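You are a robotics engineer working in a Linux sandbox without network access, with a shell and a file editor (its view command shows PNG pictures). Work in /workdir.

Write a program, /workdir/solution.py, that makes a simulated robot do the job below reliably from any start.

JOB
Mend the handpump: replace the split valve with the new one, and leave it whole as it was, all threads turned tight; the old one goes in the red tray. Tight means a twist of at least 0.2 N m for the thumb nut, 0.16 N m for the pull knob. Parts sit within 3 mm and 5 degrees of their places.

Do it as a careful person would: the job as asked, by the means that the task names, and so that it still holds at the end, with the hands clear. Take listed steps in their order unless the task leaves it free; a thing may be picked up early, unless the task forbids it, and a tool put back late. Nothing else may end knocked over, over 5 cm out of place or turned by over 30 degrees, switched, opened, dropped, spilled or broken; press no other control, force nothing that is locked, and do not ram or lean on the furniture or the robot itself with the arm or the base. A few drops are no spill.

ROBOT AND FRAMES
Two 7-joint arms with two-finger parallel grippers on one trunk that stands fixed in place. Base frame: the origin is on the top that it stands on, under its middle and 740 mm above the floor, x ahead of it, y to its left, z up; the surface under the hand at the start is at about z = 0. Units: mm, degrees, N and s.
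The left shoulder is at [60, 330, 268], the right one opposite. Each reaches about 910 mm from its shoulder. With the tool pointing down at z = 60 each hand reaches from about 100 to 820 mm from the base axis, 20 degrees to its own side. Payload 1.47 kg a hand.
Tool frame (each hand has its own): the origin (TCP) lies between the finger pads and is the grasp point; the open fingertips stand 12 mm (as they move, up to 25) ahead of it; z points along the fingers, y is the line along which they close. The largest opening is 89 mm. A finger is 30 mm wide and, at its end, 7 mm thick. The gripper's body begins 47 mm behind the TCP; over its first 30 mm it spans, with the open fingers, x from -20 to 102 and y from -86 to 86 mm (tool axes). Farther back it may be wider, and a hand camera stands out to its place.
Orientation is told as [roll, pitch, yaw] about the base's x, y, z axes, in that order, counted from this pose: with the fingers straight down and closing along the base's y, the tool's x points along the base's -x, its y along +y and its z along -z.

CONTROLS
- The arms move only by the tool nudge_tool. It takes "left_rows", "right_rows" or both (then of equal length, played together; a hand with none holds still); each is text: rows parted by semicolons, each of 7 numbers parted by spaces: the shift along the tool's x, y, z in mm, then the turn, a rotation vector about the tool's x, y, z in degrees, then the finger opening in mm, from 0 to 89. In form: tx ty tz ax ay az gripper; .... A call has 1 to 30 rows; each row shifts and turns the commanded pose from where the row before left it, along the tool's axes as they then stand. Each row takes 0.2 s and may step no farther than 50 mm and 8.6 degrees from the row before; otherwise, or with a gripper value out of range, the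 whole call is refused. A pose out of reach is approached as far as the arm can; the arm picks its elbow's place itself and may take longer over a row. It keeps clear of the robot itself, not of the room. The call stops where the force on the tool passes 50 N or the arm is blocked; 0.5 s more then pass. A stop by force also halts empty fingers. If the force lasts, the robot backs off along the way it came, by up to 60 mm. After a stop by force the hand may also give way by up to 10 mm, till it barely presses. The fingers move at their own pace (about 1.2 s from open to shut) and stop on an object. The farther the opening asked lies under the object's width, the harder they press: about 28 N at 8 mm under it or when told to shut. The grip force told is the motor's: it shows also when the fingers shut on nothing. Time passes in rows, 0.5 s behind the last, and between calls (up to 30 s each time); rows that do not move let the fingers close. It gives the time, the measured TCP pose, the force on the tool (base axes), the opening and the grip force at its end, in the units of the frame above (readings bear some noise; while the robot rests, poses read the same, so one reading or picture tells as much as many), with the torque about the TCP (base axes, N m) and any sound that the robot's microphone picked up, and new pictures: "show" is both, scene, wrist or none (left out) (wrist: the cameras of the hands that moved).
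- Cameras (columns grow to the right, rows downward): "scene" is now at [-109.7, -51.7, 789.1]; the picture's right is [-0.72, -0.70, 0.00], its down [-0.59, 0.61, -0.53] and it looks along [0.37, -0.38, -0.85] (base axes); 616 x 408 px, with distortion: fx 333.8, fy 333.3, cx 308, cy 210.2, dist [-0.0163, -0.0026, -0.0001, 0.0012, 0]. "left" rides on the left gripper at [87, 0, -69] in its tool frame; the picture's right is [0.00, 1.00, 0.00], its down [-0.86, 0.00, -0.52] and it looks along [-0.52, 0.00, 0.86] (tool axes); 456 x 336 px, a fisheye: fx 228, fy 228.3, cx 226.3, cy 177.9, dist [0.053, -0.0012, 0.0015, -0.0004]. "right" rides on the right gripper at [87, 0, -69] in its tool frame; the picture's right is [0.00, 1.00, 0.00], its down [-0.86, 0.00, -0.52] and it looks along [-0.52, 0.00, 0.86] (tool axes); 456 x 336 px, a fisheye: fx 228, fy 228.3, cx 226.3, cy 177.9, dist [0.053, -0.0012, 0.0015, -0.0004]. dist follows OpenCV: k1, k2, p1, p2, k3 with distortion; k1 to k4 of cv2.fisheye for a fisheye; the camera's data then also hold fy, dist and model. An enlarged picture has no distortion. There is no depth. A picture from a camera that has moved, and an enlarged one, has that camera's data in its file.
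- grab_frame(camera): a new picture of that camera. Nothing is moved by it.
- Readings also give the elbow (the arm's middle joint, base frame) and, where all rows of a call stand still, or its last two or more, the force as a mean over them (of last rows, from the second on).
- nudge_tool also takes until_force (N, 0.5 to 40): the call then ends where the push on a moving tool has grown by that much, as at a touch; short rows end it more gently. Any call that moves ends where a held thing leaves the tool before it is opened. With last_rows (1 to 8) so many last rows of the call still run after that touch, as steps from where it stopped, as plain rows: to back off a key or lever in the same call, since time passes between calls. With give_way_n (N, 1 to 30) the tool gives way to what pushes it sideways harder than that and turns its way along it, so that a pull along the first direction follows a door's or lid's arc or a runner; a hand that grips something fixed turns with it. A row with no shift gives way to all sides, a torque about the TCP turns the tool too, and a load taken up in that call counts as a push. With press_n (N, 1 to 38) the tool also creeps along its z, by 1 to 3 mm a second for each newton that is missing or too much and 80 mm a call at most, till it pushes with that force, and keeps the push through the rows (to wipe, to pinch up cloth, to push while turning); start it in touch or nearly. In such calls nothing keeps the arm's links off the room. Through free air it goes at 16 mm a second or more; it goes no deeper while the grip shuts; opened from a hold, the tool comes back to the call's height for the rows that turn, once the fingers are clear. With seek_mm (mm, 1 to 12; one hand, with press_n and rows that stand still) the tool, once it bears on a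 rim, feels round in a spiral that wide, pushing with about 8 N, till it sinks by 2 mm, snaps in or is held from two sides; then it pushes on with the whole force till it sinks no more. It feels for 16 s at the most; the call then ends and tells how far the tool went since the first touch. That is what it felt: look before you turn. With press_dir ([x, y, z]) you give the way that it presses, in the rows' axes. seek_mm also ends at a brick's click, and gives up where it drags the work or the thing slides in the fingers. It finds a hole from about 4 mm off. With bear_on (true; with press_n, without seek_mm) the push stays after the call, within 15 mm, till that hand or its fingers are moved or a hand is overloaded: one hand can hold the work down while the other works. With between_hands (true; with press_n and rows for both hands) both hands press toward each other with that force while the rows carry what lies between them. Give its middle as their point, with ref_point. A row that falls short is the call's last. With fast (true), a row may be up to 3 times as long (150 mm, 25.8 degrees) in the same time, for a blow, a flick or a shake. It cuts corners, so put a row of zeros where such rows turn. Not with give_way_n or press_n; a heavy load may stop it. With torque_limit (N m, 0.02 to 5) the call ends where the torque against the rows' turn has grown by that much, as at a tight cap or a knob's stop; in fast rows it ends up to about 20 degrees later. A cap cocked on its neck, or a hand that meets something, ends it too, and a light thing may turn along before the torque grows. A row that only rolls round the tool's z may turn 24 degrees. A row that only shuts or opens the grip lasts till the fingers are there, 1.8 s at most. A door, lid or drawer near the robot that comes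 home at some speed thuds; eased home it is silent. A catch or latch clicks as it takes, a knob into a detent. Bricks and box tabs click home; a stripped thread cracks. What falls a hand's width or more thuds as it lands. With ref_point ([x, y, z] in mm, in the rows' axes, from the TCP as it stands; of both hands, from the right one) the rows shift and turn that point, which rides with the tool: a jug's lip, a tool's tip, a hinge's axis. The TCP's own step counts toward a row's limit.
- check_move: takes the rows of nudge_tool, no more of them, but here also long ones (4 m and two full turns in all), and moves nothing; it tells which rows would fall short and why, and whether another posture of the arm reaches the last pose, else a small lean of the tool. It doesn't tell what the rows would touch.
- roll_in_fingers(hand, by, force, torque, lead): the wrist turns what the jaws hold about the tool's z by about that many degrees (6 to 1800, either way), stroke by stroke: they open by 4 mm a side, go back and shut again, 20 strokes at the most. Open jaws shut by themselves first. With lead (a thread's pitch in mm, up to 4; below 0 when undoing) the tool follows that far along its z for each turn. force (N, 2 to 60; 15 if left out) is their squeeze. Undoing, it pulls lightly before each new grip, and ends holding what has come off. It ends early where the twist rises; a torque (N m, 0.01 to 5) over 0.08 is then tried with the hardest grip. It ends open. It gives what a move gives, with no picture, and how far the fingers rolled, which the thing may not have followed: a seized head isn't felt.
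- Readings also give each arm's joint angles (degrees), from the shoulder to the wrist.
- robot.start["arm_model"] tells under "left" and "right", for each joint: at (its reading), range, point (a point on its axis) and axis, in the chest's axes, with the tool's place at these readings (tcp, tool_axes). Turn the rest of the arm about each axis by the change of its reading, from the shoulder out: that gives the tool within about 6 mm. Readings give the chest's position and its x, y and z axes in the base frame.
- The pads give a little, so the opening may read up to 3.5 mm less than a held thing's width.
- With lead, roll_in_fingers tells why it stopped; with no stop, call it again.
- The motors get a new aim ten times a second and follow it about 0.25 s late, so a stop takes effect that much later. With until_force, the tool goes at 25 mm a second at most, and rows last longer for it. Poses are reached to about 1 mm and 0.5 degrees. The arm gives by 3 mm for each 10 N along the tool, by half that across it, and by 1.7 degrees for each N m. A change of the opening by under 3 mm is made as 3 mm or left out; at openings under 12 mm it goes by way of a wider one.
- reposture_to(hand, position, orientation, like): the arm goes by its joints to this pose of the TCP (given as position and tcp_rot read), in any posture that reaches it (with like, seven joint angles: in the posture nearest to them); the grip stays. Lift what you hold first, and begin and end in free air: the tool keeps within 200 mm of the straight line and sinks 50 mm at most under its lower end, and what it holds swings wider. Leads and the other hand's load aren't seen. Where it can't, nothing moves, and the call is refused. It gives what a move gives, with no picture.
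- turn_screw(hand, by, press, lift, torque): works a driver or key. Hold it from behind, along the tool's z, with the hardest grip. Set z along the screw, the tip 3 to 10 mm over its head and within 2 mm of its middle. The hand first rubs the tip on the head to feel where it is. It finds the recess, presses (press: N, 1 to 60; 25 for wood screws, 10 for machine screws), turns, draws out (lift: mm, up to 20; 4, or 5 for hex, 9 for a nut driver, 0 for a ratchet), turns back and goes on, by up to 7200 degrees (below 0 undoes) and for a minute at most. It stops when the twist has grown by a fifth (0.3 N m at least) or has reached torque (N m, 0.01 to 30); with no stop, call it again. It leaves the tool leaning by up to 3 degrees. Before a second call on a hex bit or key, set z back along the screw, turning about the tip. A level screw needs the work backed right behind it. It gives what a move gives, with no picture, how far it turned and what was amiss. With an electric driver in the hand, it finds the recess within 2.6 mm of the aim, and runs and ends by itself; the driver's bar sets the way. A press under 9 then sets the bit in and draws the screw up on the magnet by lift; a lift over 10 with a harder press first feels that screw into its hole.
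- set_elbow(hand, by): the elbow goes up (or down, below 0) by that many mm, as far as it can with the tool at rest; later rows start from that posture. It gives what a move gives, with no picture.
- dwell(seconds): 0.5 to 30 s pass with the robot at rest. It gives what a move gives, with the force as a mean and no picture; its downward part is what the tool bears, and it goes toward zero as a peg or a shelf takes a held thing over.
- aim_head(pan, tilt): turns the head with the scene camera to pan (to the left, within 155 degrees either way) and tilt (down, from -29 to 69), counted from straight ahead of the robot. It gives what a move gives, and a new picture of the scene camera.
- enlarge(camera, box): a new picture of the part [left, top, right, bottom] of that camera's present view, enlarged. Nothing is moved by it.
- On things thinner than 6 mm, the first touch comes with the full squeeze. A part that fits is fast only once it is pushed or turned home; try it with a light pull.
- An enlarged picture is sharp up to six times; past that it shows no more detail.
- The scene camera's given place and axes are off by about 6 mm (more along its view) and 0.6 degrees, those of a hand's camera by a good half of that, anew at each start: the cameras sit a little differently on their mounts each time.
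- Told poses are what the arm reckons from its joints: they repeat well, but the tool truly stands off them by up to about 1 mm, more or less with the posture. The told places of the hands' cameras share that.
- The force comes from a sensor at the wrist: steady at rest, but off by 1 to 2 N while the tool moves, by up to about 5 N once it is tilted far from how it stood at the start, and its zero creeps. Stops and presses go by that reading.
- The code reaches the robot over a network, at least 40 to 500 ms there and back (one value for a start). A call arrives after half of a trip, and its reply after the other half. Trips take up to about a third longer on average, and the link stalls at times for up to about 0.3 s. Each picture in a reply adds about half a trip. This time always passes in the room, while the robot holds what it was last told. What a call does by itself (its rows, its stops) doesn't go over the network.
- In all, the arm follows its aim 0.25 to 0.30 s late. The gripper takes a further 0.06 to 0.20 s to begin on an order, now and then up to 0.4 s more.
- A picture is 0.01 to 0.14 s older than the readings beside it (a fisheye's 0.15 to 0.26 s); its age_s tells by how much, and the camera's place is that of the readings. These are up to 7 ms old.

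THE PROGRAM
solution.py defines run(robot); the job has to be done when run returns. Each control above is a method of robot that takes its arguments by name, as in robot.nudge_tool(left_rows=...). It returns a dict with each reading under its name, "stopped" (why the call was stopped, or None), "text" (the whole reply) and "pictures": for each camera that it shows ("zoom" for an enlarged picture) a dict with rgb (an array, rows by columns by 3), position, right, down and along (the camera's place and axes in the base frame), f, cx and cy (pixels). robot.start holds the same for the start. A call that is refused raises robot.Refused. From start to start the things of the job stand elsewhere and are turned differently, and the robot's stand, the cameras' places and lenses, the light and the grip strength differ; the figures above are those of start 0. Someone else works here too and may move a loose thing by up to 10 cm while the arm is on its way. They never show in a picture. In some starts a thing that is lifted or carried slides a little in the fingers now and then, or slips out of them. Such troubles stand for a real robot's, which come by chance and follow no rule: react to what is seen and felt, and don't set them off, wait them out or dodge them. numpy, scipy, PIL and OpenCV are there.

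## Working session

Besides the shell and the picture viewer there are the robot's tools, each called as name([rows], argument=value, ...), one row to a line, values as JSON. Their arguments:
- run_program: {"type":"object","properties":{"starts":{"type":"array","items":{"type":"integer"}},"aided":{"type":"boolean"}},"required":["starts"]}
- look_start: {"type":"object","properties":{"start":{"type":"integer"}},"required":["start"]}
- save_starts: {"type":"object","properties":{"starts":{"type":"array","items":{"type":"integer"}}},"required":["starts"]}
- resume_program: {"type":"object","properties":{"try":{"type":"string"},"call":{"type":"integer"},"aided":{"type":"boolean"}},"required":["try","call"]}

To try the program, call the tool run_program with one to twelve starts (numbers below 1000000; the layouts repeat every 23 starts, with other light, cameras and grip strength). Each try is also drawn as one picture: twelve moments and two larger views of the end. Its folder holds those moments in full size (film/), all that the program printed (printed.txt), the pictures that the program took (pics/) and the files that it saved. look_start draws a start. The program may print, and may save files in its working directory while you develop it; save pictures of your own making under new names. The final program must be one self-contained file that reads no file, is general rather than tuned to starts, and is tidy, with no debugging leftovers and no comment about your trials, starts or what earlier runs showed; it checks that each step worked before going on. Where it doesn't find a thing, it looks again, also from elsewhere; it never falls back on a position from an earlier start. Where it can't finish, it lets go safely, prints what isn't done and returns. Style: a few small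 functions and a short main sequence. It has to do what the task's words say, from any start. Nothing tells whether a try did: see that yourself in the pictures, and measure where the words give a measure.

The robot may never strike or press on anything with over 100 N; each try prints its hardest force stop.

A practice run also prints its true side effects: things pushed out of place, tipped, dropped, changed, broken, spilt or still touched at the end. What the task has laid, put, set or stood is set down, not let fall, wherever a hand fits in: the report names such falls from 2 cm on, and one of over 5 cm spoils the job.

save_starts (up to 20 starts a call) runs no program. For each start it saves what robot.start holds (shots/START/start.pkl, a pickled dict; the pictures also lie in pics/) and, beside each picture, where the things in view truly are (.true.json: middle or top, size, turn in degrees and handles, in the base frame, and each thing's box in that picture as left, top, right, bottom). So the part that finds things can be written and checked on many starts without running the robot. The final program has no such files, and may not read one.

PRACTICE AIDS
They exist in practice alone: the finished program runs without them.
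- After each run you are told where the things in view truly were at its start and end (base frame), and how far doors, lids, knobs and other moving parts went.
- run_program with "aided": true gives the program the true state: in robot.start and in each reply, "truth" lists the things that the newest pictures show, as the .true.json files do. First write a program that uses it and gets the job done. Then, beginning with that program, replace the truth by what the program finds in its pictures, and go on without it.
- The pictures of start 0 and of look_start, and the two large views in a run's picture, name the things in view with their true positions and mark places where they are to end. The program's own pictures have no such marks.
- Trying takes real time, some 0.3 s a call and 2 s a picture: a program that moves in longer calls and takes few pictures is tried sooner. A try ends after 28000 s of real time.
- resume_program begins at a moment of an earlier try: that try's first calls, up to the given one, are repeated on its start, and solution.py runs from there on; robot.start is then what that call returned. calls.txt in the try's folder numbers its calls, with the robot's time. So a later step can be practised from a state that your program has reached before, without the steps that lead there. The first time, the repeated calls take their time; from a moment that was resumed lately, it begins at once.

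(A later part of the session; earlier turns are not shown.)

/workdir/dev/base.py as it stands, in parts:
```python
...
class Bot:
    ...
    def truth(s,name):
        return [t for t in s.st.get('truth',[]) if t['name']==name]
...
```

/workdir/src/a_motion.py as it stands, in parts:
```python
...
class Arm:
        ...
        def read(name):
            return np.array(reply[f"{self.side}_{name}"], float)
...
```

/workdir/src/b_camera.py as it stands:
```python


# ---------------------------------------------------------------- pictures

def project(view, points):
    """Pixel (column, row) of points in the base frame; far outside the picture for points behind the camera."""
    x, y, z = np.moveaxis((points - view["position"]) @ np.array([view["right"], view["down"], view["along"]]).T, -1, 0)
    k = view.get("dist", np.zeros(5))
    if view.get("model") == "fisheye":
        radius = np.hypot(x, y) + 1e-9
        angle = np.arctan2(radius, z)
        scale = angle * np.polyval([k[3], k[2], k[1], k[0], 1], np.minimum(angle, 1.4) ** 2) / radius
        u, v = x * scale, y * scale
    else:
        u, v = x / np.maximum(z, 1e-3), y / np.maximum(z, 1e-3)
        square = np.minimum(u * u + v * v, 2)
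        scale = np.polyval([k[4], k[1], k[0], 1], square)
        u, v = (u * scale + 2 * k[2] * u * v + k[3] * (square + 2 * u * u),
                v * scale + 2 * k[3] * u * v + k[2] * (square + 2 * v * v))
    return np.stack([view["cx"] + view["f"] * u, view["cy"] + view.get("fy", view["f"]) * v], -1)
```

run_program(starts=[12,13,14,15,16,17,18,19,20,21,22], aided=true)

```text
start 12: the program ran to its end; ended at 83 s after 53 calls; force stops 0; side effects: none; picture: runs/025_start12/film.png
truly, at the start (base frame, mm): new valve middle [13.0, -121.0, 10.0], turned -3.0 degrees; pump barrel middle [180.0, 30.0, 62.0], turned -90.0 degrees; spout head middle [158.0, 30.0, 111.0], turned -90.0 degrees; red gasket middle [180.0, 30.0, 136.0], turned -90.0 degrees; guide plate middle [180.0, 30.0, 151.0], turned -90.0 degrees; thumb nut middle [180.0, 82.0, 155.0], turned -90.0 degrees; thumb nut middle [180.0, -22.0, 155.0], turned -90.0 degrees; pull knob middle [180.0, 30.0, 197.0], turned -90.0 degrees; red tray top [120.0, -191.0, 4.0], turned 76.0 degrees; leaflet middle [462.0, 278.0, 133.0], turned -86.0 degrees
truly, at the end (base frame, mm): new valve middle [13.0, -121.0, 10.0], turned -3.0 degrees; pump barrel middle [180.0, 30.0, 62.0], turned -90.0 degrees; spout head middle [158.0, 30.0, 111.0], turned -90.0 degrees; red gasket middle [180.0, 30.0, 136.0], turned -90.0 degrees; guide plate middle [180.0, 30.0, 151.0], turned -90.0 degrees; thumb nut middle [180.0, 82.0, 155.0], turned -90.0 degrees; thumb nut middle [180.0, -22.0, 155.0], turned -90.0 degrees; pull knob middle [180.0, 30.0, 197.0], turned -90.0 degrees; red tray top [120.0, -191.0, 4.0], turned 76.0 degrees; red tray middle [120.0, -191.0, 12.0], turned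 76.0 degrees; end wall middle [128.0, 651.0, 53.0], turned -90.0 degrees; white long wall middle [192.0, 739.0, 53.0], turned -180.0 degrees; entrance gate middle [2.0, 760.0, 32.0], turned -90.0 degrees; yellow front wall middle [192.0, 697.0, 53.0], turned -180.0 degrees; feeder tub middle [6.0, 620.0, 47.0], turned 0.0 degrees; comb frame middle [220.0, 582.0, 60.0], turned -90.0 degrees
right

start 13: the program ran to its end; ended at 98 s after 54 calls; force stops 0; side effects: none; picture: runs/025_start13/film.png
truly, at the start (base frame, mm): new valve middle [269.0, 119.0, 10.0], turned 121.0 degrees; pump barrel middle [120.0, -30.0, 62.0], turned 90.0 degrees; spout head middle [142.0, -30.0, 111.0], turned 90.0 degrees; red gasket middle [120.0, -30.0, 136.0], turned 90.0 degrees; guide plate middle [120.0, -30.0, 151.0], turned 90.0 degrees; thumb nut middle [120.0, -82.0, 155.0], turned 90.0 degrees; thumb nut middle [120.0, 22.0, 155.0], turned 90.0 degrees; pull knob middle [120.0, -30.0, 197.0], turned 90.0 degrees; red tray top [113.0, 123.0, 4.0], turned 72.0 degrees
truly, at the end (base frame, mm): new valve middle [269.0, 119.0, 10.0], turned 121.0 degrees; pump barrel middle [120.0, -30.0, 62.0], turned 90.0 degrees; spout head middle [142.0, -30.0, 111.0], turned 90.0 degrees; red gasket middle [120.0, -30.0, 136.0], turned 90.0 degrees; guide plate middle [120.0, -30.0, 151.0], turned 90.0 degrees; thumb nut middle [120.0, -82.0, 155.0], turned 90.0 degrees; thumb nut middle [120.0, 22.0, 155.0], turned 90.0 degrees; pull knob middle [120.0, -30.0, 197.0], turned 90.0 degrees; red tray top [113.0, 123.0, 4.0], turned 72.0 degrees; red tray middle [113.0, 123.0, 12.0], turned 72.0 degrees; white long wall middle [108.0, -739.0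, 53.0], turned 0.0 degrees; yellow front wall middle [108.0, -697.0, 53.0], turned 0.0 degrees; end wall middle [44.0, -651.0, 53.0], turned 90.0 degrees; comb frame middle [80.0, -582.0, 60.0], turned 90.0 degrees; end wall middle [172.0, -651.0, 53.0], turned 90.0 degrees; comb frame middle [80.0, -546.0, 60.0], turned 90.0 degrees
left

start 14: the program ran to its end; ended at 84 s after 54 calls; force stops 0; side effects: none; picture: runs/025_start14/film.png
truly, at the start (base frame, mm): new valve middle [316.0, -511.0, 10.0], turned -178.0 degrees; pump barrel middle [247.0, -276.0, 62.0], turned -45.0 degrees; spout head middle [232.0, -291.0, 111.0], turned -45.0 degrees; red gasket middle [247.0, -276.0, 136.0], turned -45.0 degrees; guide plate middle [247.0, -276.0, 151.0], turned -45.0 degrees; thumb nut middle [211.0, -239.0, 155.0], turned -45.0 degrees; thumb nut middle [284.0, -313.0, 155.0], turned -45.0 degrees; pull knob middle [247.0, -276.0, 197.0], turned -45.0 degrees; red tray top [198.0, -414.0, 4.0], turned -8.0 degrees; leaflet middle [326.0, -54.0, 133.0], turned -60.0 degrees; red tray middle [198.0, -414.0, 12.0], turned -8.0 degrees
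truly, at the end (base frame, mm): new valve middle [316.0, -511.0, 10.0], turned -178.0 degrees; pump barrel middle [247.0, -276.0, 62.0], turned -45.0 degrees; spout head middle [232.0, -291.0, 111.0], turned -45.0 degrees; red gasket middle [247.0, -276.0, 136.0], turned -45.0 degrees; guide plate middle [247.0, -276.0, 151.0], turned -45.0 degrees; thumb nut middle [211.0, -239.0, 155.0], turned -45.0 degrees; thumb nut middle [284.0, -313.0, 155.0], turned -45.0 degrees; pull knob middle [247.0, -276.0, 197.0], turned -45.0 degrees; red tray top [198.0, -414.0, 4.0], turned -8.0 degrees; red tray middle [198.0, -414.0, 12.0], turned -8.0 degrees
right

start 15: the program ran to its end; ended at 93 s after 55 calls; force stops 0; side effects: none; picture: runs/025_start15/film.png
truly, at the start (base frame, mm): new valve middle [297.0, -60.0, 10.0], turned 161.0 degrees; pump barrel middle [64.0, -106.0, 62.0], turned 45.0 degrees; spout head middle [79.0, -121.0, 111.0], turned 45.0 degrees; guide plate middle [64.0, -106.0, 151.0], turned 45.0 degrees; thumb nut middle [27.0, -143.0, 155.0], turned 45.0 degrees; thumb nut middle [100.0, -69.0, 155.0], turned 45.0 degrees; pull knob middle [64.0, -106.0, 197.0], turned 45.0 degrees; red tray top [262.0, 120.0, 4.0], turned 45.0 degrees; red tray middle [262.0, 120.0, 12.0], turned 45.0 degrees
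truly, at the end (base frame, mm): new valve middle [297.0, -60.0, 10.0], turned 161.0 degrees; pump barrel middle [64.0, -106.0, 62.0], turned 45.0 degrees; spout head middle [79.0, -121.0, 111.0], turned 45.0 degrees; guide plate middle [64.0, -106.0, 151.0], turned 45.0 degrees; thumb nut middle [27.0, -143.0, 155.0], turned 45.0 degrees; thumb nut middle [100.0, -69.0, 155.0], turned 45.0 degrees; pull knob middle [64.0, -106.0, 197.0], turned 45.0 degrees; red tray top [262.0, 120.0, 4.0], turned 45.0 degrees; red tray middle [262.0, 120.0, 12.0], turned 45.0 degrees
right

start 16: the program ran to its end; ended at 98 s after 54 calls; force stops 0; side effects: none; picture: runs/025_start16/film.png
truly, at the start (base frame, mm): new valve middle [217.0, -511.0, 10.0], turned 43.0 degrees; pump barrel middle [247.0, -276.0, 62.0], turned -45.0 degrees; spout head middle [232.0, -291.0, 111.0], turned -45.0 degrees; red gasket middle [247.0, -276.0, 136.0], turned -45.0 degrees; guide plate middle [247.0, -276.0, 151.0], turned -45.0 degrees; thumb nut middle [211.0, -239.0, 155.0], turned -45.0 degrees; thumb nut middle [284.0, -313.0, 155.0], turned -45.0 degrees; pull knob middle [247.0, -276.0, 197.0], turned -45.0 degrees; red tray top [332.0, -604.0, 4.0], turned -128.0 degrees; leaflet middle [318.0, -61.0, 133.0], turned -33.0 degrees
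truly, at the end (base frame, mm): new valve middle [217.0, -511.0, 10.0], turned 43.0 degrees; pump barrel middle [247.0, -276.0, 62.0], turned -45.0 degrees; spout head middle [232.0, -291.0, 111.0], turned -45.0 degrees; red gasket middle [247.0, -276.0, 136.0], turned -45.0 degrees; guide plate middle [247.0, -276.0, 151.0], turned -45.0 degrees; thumb nut middle [211.0, -239.0, 155.0], turned -45.0 degrees; pull knob middle [247.0, -276.0, 197.0], turned -45.0 degrees; red tray top [332.0, -604.0, 4.0], turned -128.0 degrees; red tray middle [332.0, -604.0, 12.0], turned -128.0 degrees
right

start 17: the program ran to its end; ended at 86 s after 55 calls; force stops 0; side effects: none; picture: runs/025_start17/film.png
truly, at the start (base frame, mm): new valve middle [180.0, -224.0, 10.0], turned -152.0 degrees; pump barrel middle [64.0, -177.0, 62.0], turned 45.0 degrees; spout head middle [79.0, -192.0, 111.0], turned 45.0 degrees; red gasket middle [64.0, -177.0, 136.0], turned 45.0 degrees; guide plate middle [64.0, -177.0, 151.0], turned 45.0 degrees; thumb nut middle [27.0, -214.0, 155.0], turned 45.0 degrees; thumb nut middle [100.0, -140.0, 155.0], turned 45.0 degrees; pull knob middle [64.0, -177.0, 197.0], turned 45.0 degrees; red tray top [185.0, -52.0, 4.0], turned 148.0 degrees; red tray middle [185.0, -52.0, 12.0], turned 148.0 degrees
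truly, at the end (base frame, mm): new valve middle [180.0, -224.0, 10.0], turned -152.0 degrees; pump barrel middle [64.0, -177.0, 62.0], turned 45.0 degrees; spout head middle [79.0, -192.0, 111.0], turned 45.0 degrees; red gasket middle [64.0, -177.0, 136.0], turned 45.0 degrees; guide plate middle [64.0, -177.0, 151.0], turned 45.0 degrees; thumb nut middle [100.0, -140.0, 155.0], turned 45.0 degrees; pull knob middle [64.0, -177.0, 197.0], turned 45.0 degrees; red tray top [185.0, -52.0, 4.0], turned 148.0 degrees; red tray middle [185.0, -52.0, 12.0], turned 148.0 degrees
right

start 18: the program ran to its end; ended at 85 s after 54 calls; force stops 0; side effects: none; picture: runs/025_start18/film.png
truly, at the start (base frame, mm): new valve middle [320.0, 203.0, 10.0], turned -9.0 degrees; pump barrel middle [120.0, -30.0, 62.0], turned 90.0 degrees; spout head middle [142.0, -30.0, 111.0], turned 90.0 degrees; red gasket middle [120.0, -30.0, 136.0], turned 90.0 degrees; guide plate middle [120.0, -30.0, 151.0], turned 90.0 degrees; thumb nut middle [120.0, -82.0, 155.0], turned 90.0 degrees; thumb nut middle [120.0, 22.0, 155.0], turned 90.0 degrees; pull knob middle [120.0, -30.0, 197.0], turned 90.0 degrees; red tray top [144.0, 121.0, 4.0], turned 180.0 degrees
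truly, at the end (base frame, mm): new valve middle [320.0, 203.0, 10.0], turned -9.0 degrees; pump barrel middle [120.0, -30.0, 62.0], turned 90.0 degrees; pump plunger middle [120.0, -30.0, 115.0], turned 90.0 degrees; spout head middle [142.0, -30.0, 111.0], turned 90.0 degrees; red gasket middle [120.0, -30.0, 136.0], turned 90.0 degrees; guide plate middle [120.0, -30.0, 151.0], turned 90.0 degrees; thumb nut middle [120.0, -82.0, 155.0], turned 90.0 degrees; thumb nut middle [120.0, 22.0, 155.0], turned 90.0 degrees; pull knob middle [120.0, -30.0, 197.0], turned 90.0 degrees; red tray top [144.0, 121.0, 4.0], turned 180.0 degrees; red tray middle [144.0, 121.0, 12.0], turned 180.0 degrees; white long wall middle [108.0, -739.0, 53.0], turned 0.0 degrees; yellow front wall middle [108.0, -697.0, 53.0], turned 0.0 degrees; end wall middle [44.0, -651.0, 53.0], turned 90.0 degrees; comb frame middle [80.0, -582.0, 60.0], turned 90.0 degrees; end wall middle [172.0, -651.0, 53.0], turned 90.0 degrees
left

start 19: the program ran to its end; ended at 104 s after 55 calls; force stops 0; side effects: none; picture: runs/025_start19/film.png
truly, at the start (base frame, mm): new valve middle [187.0, 14.0, 10.0], turned -152.0 degrees; pump barrel middle [64.0, -106.0, 62.0], turned 45.0 degrees; pump plunger middle [64.0, -106.0, 115.0], turned 45.0 degrees; spout head middle [79.0, -121.0, 111.0], turned 45.0 degrees; red gasket middle [64.0, -106.0, 136.0], turned 45.0 degrees; guide plate middle [64.0, -106.0, 151.0], turned 45.0 degrees; thumb nut middle [27.0, -143.0, 155.0], turned 45.0 degrees; thumb nut middle [100.0, -69.0, 155.0], turned 45.0 degrees; pull knob middle [64.0, -106.0, 197.0], turned 45.0 degrees; red tray top [405.0, -23.0, 4.0], turned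 -133.0 degrees; red tray middle [405.0, -23.0, 12.0], turned -133.0 degrees
truly, at the end (base frame, mm): new valve middle [187.0, 14.0, 10.0], turned -152.0 degrees; pump barrel middle [64.0, -106.0, 62.0], turned 45.0 degrees; spout head middle [79.0, -121.0, 111.0], turned 45.0 degrees; red gasket middle [64.0, -106.0, 136.0], turned 45.0 degrees; guide plate middle [64.0, -106.0, 151.0], turned 45.0 degrees; thumb nut middle [27.0, -143.0, 155.0], turned 45.0 degrees; thumb nut middle [100.0, -69.0, 155.0], turned 45.0 degrees; pull knob middle [64.0, -106.0, 197.0], turned 45.0 degrees; red tray top [405.0, -23.0, 4.0], turned -133.0 degrees; red tray middle [405.0, -23.0, 12.0], turned -133.0 degrees
right

start 20: the program ran to its end; ended at 95 s after 54 calls; force stops 0; side effects: none; picture: runs/025_start20/film.png
truly, at the start (base frame, mm): new valve middle [227.0, -39.0, 10.0], turned -136.0 degrees; pump barrel middle [120.0, -30.0, 62.0], turned 90.0 degrees; spout head middle [142.0, -30.0, 111.0], turned 90.0 degrees; red gasket middle [120.0, -30.0, 136.0], turned 90.0 degrees; guide plate middle [120.0, -30.0, 151.0], turned 90.0 degrees; thumb nut middle [120.0, -82.0, 155.0], turned 90.0 degrees; thumb nut middle [120.0, 22.0, 155.0], turned 90.0 degrees; pull knob middle [120.0, -30.0, 197.0], turned 90.0 degrees; red tray top [126.0, 138.0, 4.0], turned -41.0 degrees
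truly, at the end (base frame, mm): new valve middle [227.0, -39.0, 10.0], turned -136.0 degrees; pump barrel middle [120.0, -30.0, 62.0], turned 90.0 degrees; spout head middle [142.0, -30.0, 111.0], turned 90.0 degrees; red gasket middle [120.0, -30.0, 136.0], turned 90.0 degrees; guide plate middle [120.0, -30.0, 151.0], turned 90.0 degrees; thumb nut middle [120.0, -82.0, 155.0], turned 90.0 degrees; thumb nut middle [120.0, 22.0, 155.0], turned 90.0 degrees; pull knob middle [120.0, -30.0, 197.0], turned 90.0 degrees; red tray top [126.0, 138.0, 4.0], turned -41.0 degrees; red tray middle [126.0, 138.0, 12.0], turned -41.0 degrees; white long wall middle [108.0, -739.0, 53.0], turned 0.0 degrees; yellow front wall middle [108.0, -697.0, 53.0], turned 0.0 degrees; end wall middle [44.0, -651.0, 53.0], turned 90.0 degrees; comb frame middle [80.0, -582.0, 60.0], turned 90.0 degrees; end wall middle [172.0, -651.0, 53.0], turned 90.0 degrees; comb frame middle [80.0, -546.0, 60.0], turned 90.0 degrees
left

start 21: the program ran to its end; ended at 83 s after 53 calls; force stops 0; side effects: none; picture: runs/025_start21/film.png
truly, at the start (base frame, mm): new valve middle [4.0, -168.0, 10.0], turned -68.0 degrees; pump barrel middle [180.0, 30.0, 62.0], turned -90.0 degrees; spout head middle [158.0, 30.0, 111.0], turned -90.0 degrees; red gasket middle [180.0, 30.0, 136.0], turned -90.0 degrees; guide plate middle [180.0, 30.0, 151.0], turned -90.0 degrees; thumb nut middle [180.0, 82.0, 155.0], turned -90.0 degrees; thumb nut middle [180.0, -22.0, 155.0], turned -90.0 degrees; pull knob middle [180.0, 30.0, 197.0], turned -90.0 degrees; red tray top [194.0, -170.0, 4.0], turned -38.0 degrees; leaflet middle [456.0, 271.0, 133.0], turned -76.0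 degrees
truly, at the end (base frame, mm): new valve middle [4.0, -168.0, 10.0], turned -68.0 degrees; pump barrel middle [180.0, 30.0, 62.0], turned -90.0 degrees; spout head middle [158.0, 30.0, 111.0], turned -90.0 degrees; red gasket middle [180.0, 30.0, 136.0], turned -90.0 degrees; guide plate middle [180.0, 30.0, 151.0], turned -90.0 degrees; thumb nut middle [180.0, 82.0, 155.0], turned -90.0 degrees; thumb nut middle [180.0, -22.0, 155.0], turned -90.0 degrees; pull knob middle [180.0, 30.0, 197.0], turned -90.0 degrees; red tray top [194.0, -170.0, 4.0], turned -38.0 degrees; red tray middle [194.0, -170.0, 12.0], turned -38.0 degrees; end wall middle [128.0, 651.0, 53.0], turned -90.0 degrees; entrance gate middle [2.0, 760.0, 32.0], turned -90.0 degrees; white long wall middle [192.0, 739.0, 53.0], turned -180.0 degrees; yellow front wall middle [192.0, 697.0, 53.0], turned -180.0 degrees; feeder tub middle [6.0, 620.0, 47.0], turned 0.0 degrees; comb frame middle [220.0, 582.0, 60.0], turned -90.0 degrees
right

start 22: the program ran to its end; ended at 84 s after 54 calls; force stops 0; side effects: none; picture: runs/025_start22/film.png
truly, at the start (base frame, mm): new valve middle [224.0, 47.0, 10.0], turned 89.0 degrees; pump barrel middle [120.0, -30.0, 62.0], turned 90.0 degrees; spout head middle [142.0, -30.0, 111.0], turned 90.0 degrees; red gasket middle [120.0, -30.0, 136.0], turned 90.0 degrees; guide plate middle [120.0, -30.0, 151.0], turned 90.0 degrees; thumb nut middle [120.0, -82.0, 155.0], turned 90.0 degrees; thumb nut middle [120.0, 22.0, 155.0], turned 90.0 degrees; pull knob middle [120.0, -30.0, 197.0], turned 90.0 degrees; red tray top [145.0, 192.0, 4.0], turned 95.0 degrees
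truly, at the end (base frame, mm): new valve middle [224.0, 47.0, 10.0], turned 89.0 degrees; pump barrel middle [120.0, -30.0, 62.0], turned 90.0 degrees; spout head middle [142.0, -30.0, 111.0], turned 90.0 degrees; red gasket middle [120.0, -30.0, 136.0], turned 90.0 degrees; guide plate middle [120.0, -30.0, 151.0], turned 90.0 degrees; thumb nut middle [120.0, -82.0, 155.0], turned 90.0 degrees; thumb nut middle [120.0, 22.0, 155.0], turned 90.0 degrees; pull knob middle [120.0, -30.0, 197.0], turned 90.0 degrees; red tray top [145.0, 192.0, 4.0], turned 95.0 degrees; red tray middle [145.0, 192.0, 12.0], turned 95.0 degrees; white long wall middle [108.0, -739.0, 53.0], turned 0.0 degrees; yellow front wall middle [108.0, -697.0, 53.0], turned 0.0 degrees; end wall middle [44.0, -651.0, 53.0], turned 90.0 degrees; comb frame middle [80.0, -582.0, 60.0], turned 90.0 degrees; end wall middle [172.0, -651.0, 53.0], turned 90.0 degrees; comb frame middle [80.0, -546.0, 60.0], turned 90.0 degrees
left
```

View /workdir/view/a.png

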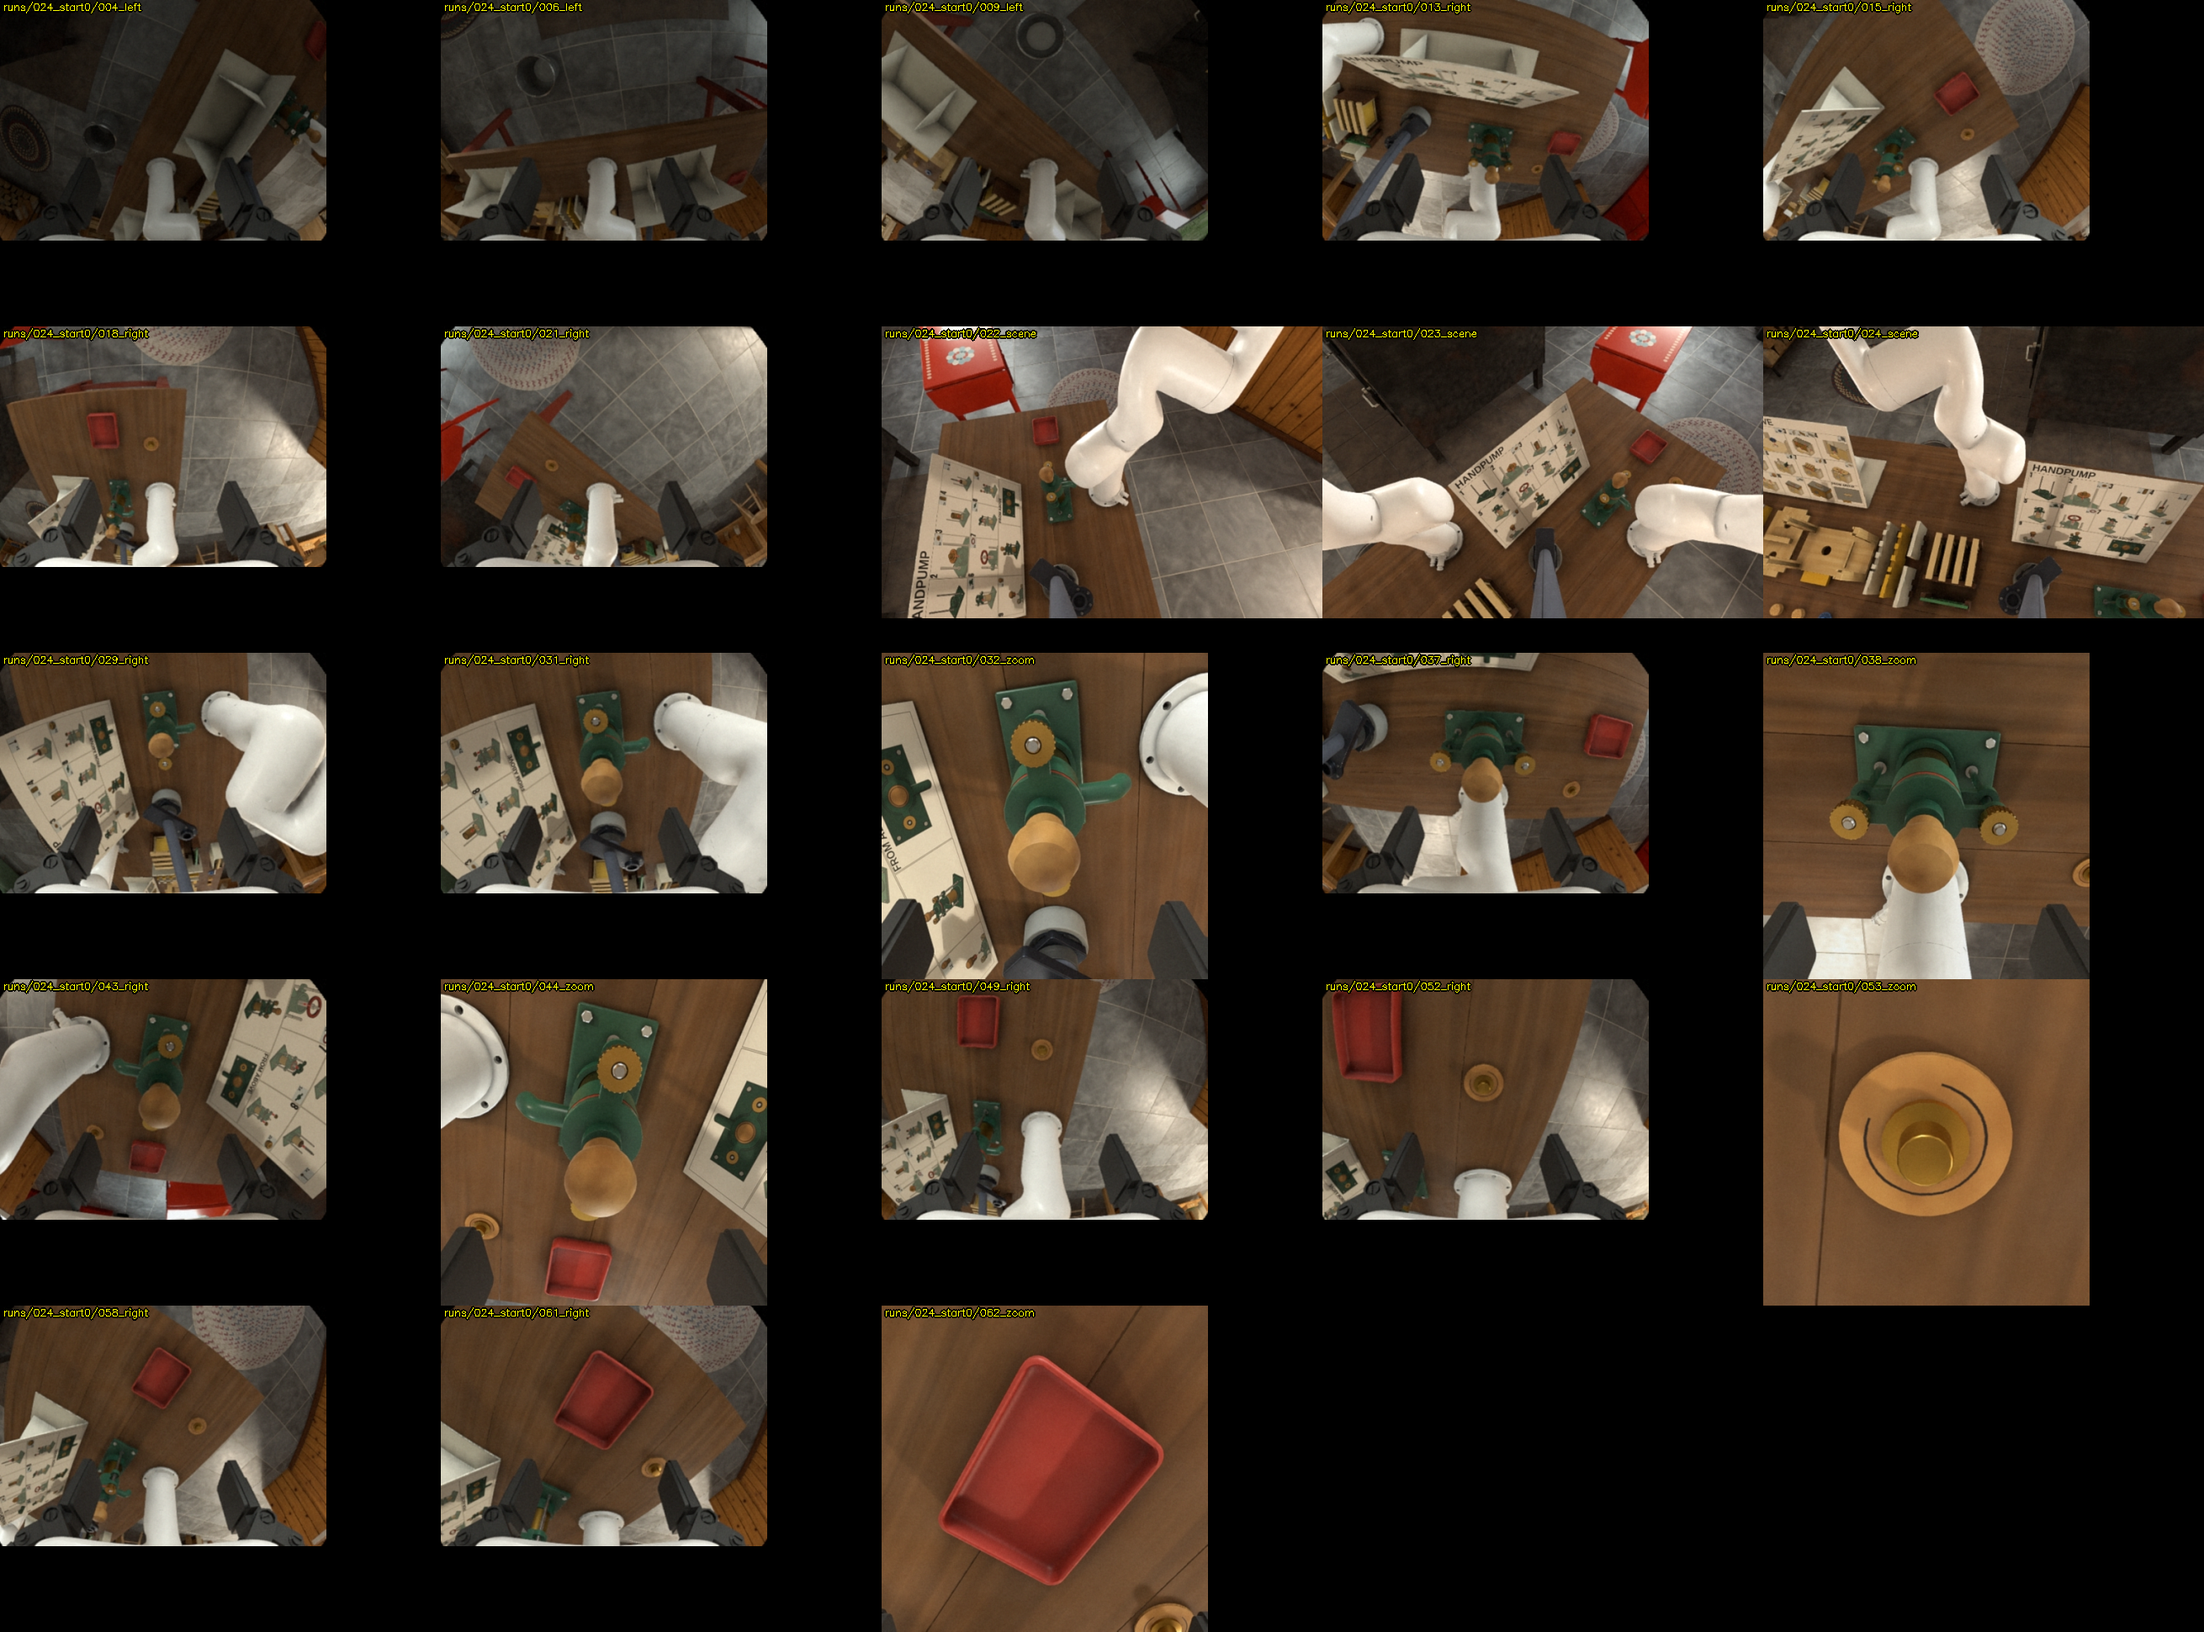

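```bash
cd /workdir; cat > dev/data.py <<'E'
import glob,sys,os,re,pickle
import numpy as np,cv2
ns={}
def lib():
    src=''.join(open(f).read() for f in sorted(glob.glob('/workdir/src/*.py')))+open('/workdir/dev/harness.py').read()
    ns.clear(); exec(compile(src,'solution','exec'),ns); return ns
lib()
def survey(s):
    d=glob.glob(f'/workdir/runs/02[45]_start{s}')[0]
    T=ns['load_tape'](d+'/tape.pkl'); views=[];truth={}
    for n,k,r in T:
        if not isinstance(r,dict): continue
        for t in r.get('truth') or []:
            if 'centre' in t: truth[t['name']]=t
            else: truth.setdefault(t['name'],{**t,'centre':t['top']})
        for c,p in (r.get('pictures') or {}).items():
            p=dict(p,cam=k.get('camera',c),kind=c,reply=r)
            for a in('position','right','down','along'): p[a]=np.array(p[a],float)
            views.append(p)
    return views,truth
E
cat > dev/c1.py <<'E'
from data import *
P=ns['project']
def col(v,pts):
    uv=P(v,np.array(pts,float)); H,W=v['rgb'].shape[:2]
    ok=(uv[:,0]>1)&(uv[:,0]<W-2)&(uv[:,1]>1)&(uv[:,1]<H-2)
    if ok.sum()<3: return None
    return np.median(v['rgb'][uv[ok,1].round().astype(int),uv[ok,0].round().astype(int)].astype(float),0)
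def ring(c,r,z): a=np.linspace(0,6.28,40); return np.c_[c[0]+r*np.cos(a),c[1]+r*np.sin(a),z+0*a]
def lc(c): c=np.log(c+4); return np.array([c[0]-c[1],c[2]-c[1],c.mean()])
f=lambda x:' '.join('%5.2f'%q for q in x)
for s in range(23):
    V,T=survey(s); v=T['new valve']['centre'];t=T['red tray']['centre'];p=T['pull knob']['centre']
    zs=[x for x in V if x['kind']=='zoom']
    zv,zt,zp=zs[-2],zs[-1],zs[1]
    tab=col(zv,ring(v,36,0)); y=T['pull knob']['yaw'];u=np.array([np.cos(np.radians(y)),np.sin(np.radians(y))])
    tp=col(zp,ring(p,110,0))
    print(s,tab,'tab',f(lc(tab)),'| valve',f(lc(col(zv,ring(v,22,4)))-lc(tab)),'| tray',f(lc(col(zt,ring(t,20,4)))-lc(col(zt,ring(t,85,0)))),'| knob',f(lc(col(zp,ring(p,8,219)))-lc(tp)),'| nut',f(lc(col(zp,ring(p[:2]+52*u,9,163)))-lc(tp)),'| green',f(lc(col(zp,ring(p,26,147)))-lc(tp)))
E
cd dev; python3 c1.py
```

```text
0 [112.5  78.   48. ] tab  0.35 -0.46  4.37 | valve  0.02 -0.16  0.38 | tray  0.58  0.22  0.04 | knob -0.00 -0.07  0.32 | nut -0.06 -0.33  0.30 | green -0.62  0.17 -0.19
1 [99.  71.  50.5] tab  0.32 -0.32  4.32 | valve  0.03 -0.17  0.42 | tray  0.61  0.19 -0.02 | knob  0.00 -0.03  0.44 | nut -0.01 -0.22  0.21 | green -0.62  0.21 -0.06
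2 [133.  92.  62.] tab  0.36 -0.37  4.56 | valve  0.01 -0.18  0.34 | tray  0.56  0.20  0.13 | knob -0.01 -0.11  0.42 | nut -0.09 -0.12  0.57 | green -0.62  0.16 -0.03
3 [126.   84.5  53. ] tab  0.38 -0.44  4.46 | valve -0.00 -0.19  0.42 | tray  0.63  0.19 -0.17 | knob -0.02 -0.12  0.49 | nut  0.02 -0.46  0.08 | green -0.65  0.10 -0.06
4 [92.  64.  40.5] tab  0.34 -0.42  4.19 | valve  0.01 -0.19  0.41 | tray  0.64  0.18 -0.33 | knob -0.01 -0.03  0.42 | nut -0.01 -0.34  0.11 | green -0.70  0.18 -0.13
5 [91.  62.5 40.5] tab  0.36 -0.40  4.18 | valve -0.01 -0.15  0.44 | tray  0.64  0.22 -0.16 | knob  0.00 -0.03  0.31 | nut -0.03 -0.23  0.28 | green -0.64  0.20 -0.25
6 [152.5 106.5  76.5] tab  0.35 -0.32  4.72 | valve -0.01 -0.16  0.39 | tray  0.63  0.18 -0.17 | knob -0.03 -0.09  0.54 | nut  0.01 -0.40  0.13 | green -0.68  0.14 -0.04
7 [85.5 57.5 34. ] tab  0.38 -0.48  4.08 | valve  0.03 -0.10  0.44 | tray  0.57  0.13 -0.10 | knob -0.00 -0.09  0.43 | nut -0.06 -0.30  0.31 | green -0.66  0.16 -0.16
8 [118.  79.  52.] tab  0.39 -0.39  4.42 | valve  0.00 -0.17  0.41 | tray  0.58  0.20 -0.02 | knob -0.03 -0.10  0.33 | nut -0.03 -0.35  0.18 | green -0.63  0.16 -0.16
9 [111.5  77.   54.5] tab  0.35 -0.33  4.40 | valve  0.01 -0.18  0.40 | tray  0.58  0.22  0.08 | knob  0.00 -0.11  0.24 | nut -0.05 -0.35  0.30 | green -0.62  0.15 -0.23
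10 [83. 60. 38.] tab  0.31 -0.42  4.12 | valve  0.04 -0.14  0.41 | tray  0.59  0.22 -0.04 | knob  0.01 -0.10  0.30 | nut -0.03 -0.30  0.24 | green -0.63  0.18 -0.14
11 [114.   79.   54.5] tab  0.35 -0.35  4.42 | valve -0.01 -0.18  0.40 | tray  0.58  0.19 -0.06 | knob -0.01 -0.17  0.44 | nut  0.01 -0.44  0.13 | green -0.61  0.10 -0.08
12 [94. 63. 40.] tab  0.38 -0.42  4.19 | valve  0.03 -0.19  0.38 | tray  0.54  0.25  0.11 | knob  0.03 -0.12  0.36 | nut -0.04 -0.16  0.53 | green -0.61  0.16 -0.09
13 [179. 130.  95.] tab  0.31 -0.30  4.90 | valve -0.09 -0.15  0.36 | tray  0.58  0.20 -0.02 | knob -0.05 -0.16  0.30 | nut -0.04 -0.15  0.30 | green -0.66  0.10 -0.06
14 [99.  66.5 42.5] tab  0.38 -0.42  4.24 | valve  0.02 -0.16  0.40 | tray  0.55  0.18  0.15 | knob -0.06 -0.16  0.30 | nut -0.08 -0.42  0.25 | green -0.70  0.09 -0.16
15 [119.   80.   51.5] tab  0.38 -0.41  4.42 | valve  0.00 -0.18  0.45 | tray  0.63  0.19 -0.26 | knob  0.04 -0.16  0.43 | nut  0.08 -0.44 -0.16 | green -0.66  0.09 -0.11
16 [78.5 55.  35. ] tab  0.34 -0.41  4.05 | valve  0.04 -0.19  0.42 | tray  0.62  0.20 -0.17 | knob -0.01 -0.10  0.48 | nut -0.05 -0.29  0.27 | green -0.66  0.19 -0.07
17 [117.   79.   49.5] tab  0.38 -0.44  4.40 | valve  0.02 -0.17  0.40 | tray  0.57  0.19  0.04 | knob -0.01 -0.11  0.48 | nut -0.02 -0.38  0.25 | green -0.64  0.16 -0.00
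18 [137.   95.   62.5] tab  0.35 -0.40  4.58 | valve -0.01 -0.17  0.41 | tray  0.73  0.13 -0.07 | knob -0.01 -0.16  0.25 | nut -0.05 -0.15  0.32 | green -0.72  0.10 -0.14
19 [104.   74.   48.5] tab  0.33 -0.40  4.33 | valve  0.00 -0.19  0.43 | tray  0.64  0.17 -0.18 | knob -0.01 -0.13  0.51 | nut  0.06 -0.38  0.06 | green -0.55  0.10  0.04
20 [118.5  78.   48. ] tab  0.40 -0.46  4.39 | valve -0.02 -0.16  0.46 | tray  0.64  0.19 -0.14 | knob -0.06 -0.11  0.34 | nut -0.09 -0.07  0.37 | green -0.63  0.20 -0.06
21 [93.  66.5 46. ] tab  0.32 -0.34  4.25 | valve  0.04 -0.12  0.35 | tray  0.59  0.20  0.02 | knob  0.01 -0.13  0.38 | nut -0.05 -0.06  0.50 | green -0.62  0.14 -0.03
22 [136.   92.   57.5] tab  0.38 -0.45  4.54 | valve -0.02 -0.16  0.34 | tray  0.61  0.18 -0.05 | knob -0.03 -0.10  0.21 | nut -0.05 -0.12  0.26 | green -0.66  0.05 -0.17
```

```bash
cd /workdir; cat >> src/b_camera.py <<'E'


def tinted(picture):
    """The picture with its colours as (redness, blueness, brightness) relative to the table's wood."""
    view = dict(picture, position=np.array(picture["position"], float))
    red, green, blue = np.moveaxis(np.log(picture["rgb"].astype(np.float32) + 4), -1, 0)
    tint = np.dstack([red - green, blue - green, (red + green + blue) / 3])
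    pixels = tint[::2, ::2].reshape(-1, 3)
    wood = np.array([0.35, -0.4, np.median(pixels[:, 2])], np.float32)
    for reach in (0.14, 0.1, 0.07):
        near = np.hypot(*(pixels[:, :2] - wood[:2]).T) < reach
        if near.mean() > 0.01:
            wood = np.median(pixels[near], 0)
    view["tint"] = tint - wood
    return view


def sample(view, image, points):
    """The image's values at points of the base frame, given as an array of rows and columns; NaN outside it."""
    where = project(view, points).astype(np.float32)
    return cv2.remap(image, where, None, cv2.INTER_LINEAR, borderMode=cv2.BORDER_CONSTANT, borderValue=(np.nan,) * 3)


def plane(xs, ys, z):
    return np.stack(np.broadcast_arrays(xs[:, None], ys[None, :], z), -1)


def bare_wood(view):
    """1 where the picture shows the bare table top."""
    red, blue, bright = np.moveaxis(cv2.GaussianBlur(view["tint"], (0, 0), 0.8), -1, 0)
    wood = (abs(red + 0.02) < 0.13) & (blue > -0.13) & (blue < 0.2) & (bright > -0.8) & (bright < 0.42)
    return ndimage.binary_opening(ndimage.binary_closing(wood), iterations=2).astype(np.float32)
E
cat > dev/c2.py <<'E'
from data import *
globals().update(ns)
rows=[]
for s in map(int,sys.argv[1:]):
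    V,T=survey(s); V=[tinted(v) for v in V[3:13]]
    xs,ys=np.arange(-300,750,5.),np.arange(-800,700,5.)
    W=[bare_wood(v) for v in V]
    S=np.array([sample(v,w,plane(xs,ys,0)) for v,w in zip(V,W)])
    cnt=np.nansum(S>.5,0); seen=np.isfinite(S).sum(0)
    cols=np.array([sample(v,v['rgb'].astype(np.float32),plane(xs,ys,0)) for v in V])
    med=np.nan_to_num(np.nanmedian(cols,0)).astype(np.uint8)
    H=np.zeros(cnt.shape)
    for z in range(0,300,20):
        free=sum((sample(v,w,plane(xs,ys,z))>.5)*1 for v,w in zip(V,W))
        H[free==0]=z+20
    g=lambda a:cv2.applyColorMap(np.clip(a,0,255).astype(np.uint8),cv2.COLORMAP_JET)
    rows.append(np.hstack([x[::-1,::-1] for x in(med[...,::-1],g(cnt*32),g(H*.85))]))
cv2.imwrite('../view/a.png',cv2.resize(np.vstack(rows),None,fx=1.7,fy=1.7,interpolation=0))
E
cd dev; python3 c2.py 0 2 6 13 2>&1 | grep -v Warn
```

```text
(no output)
```

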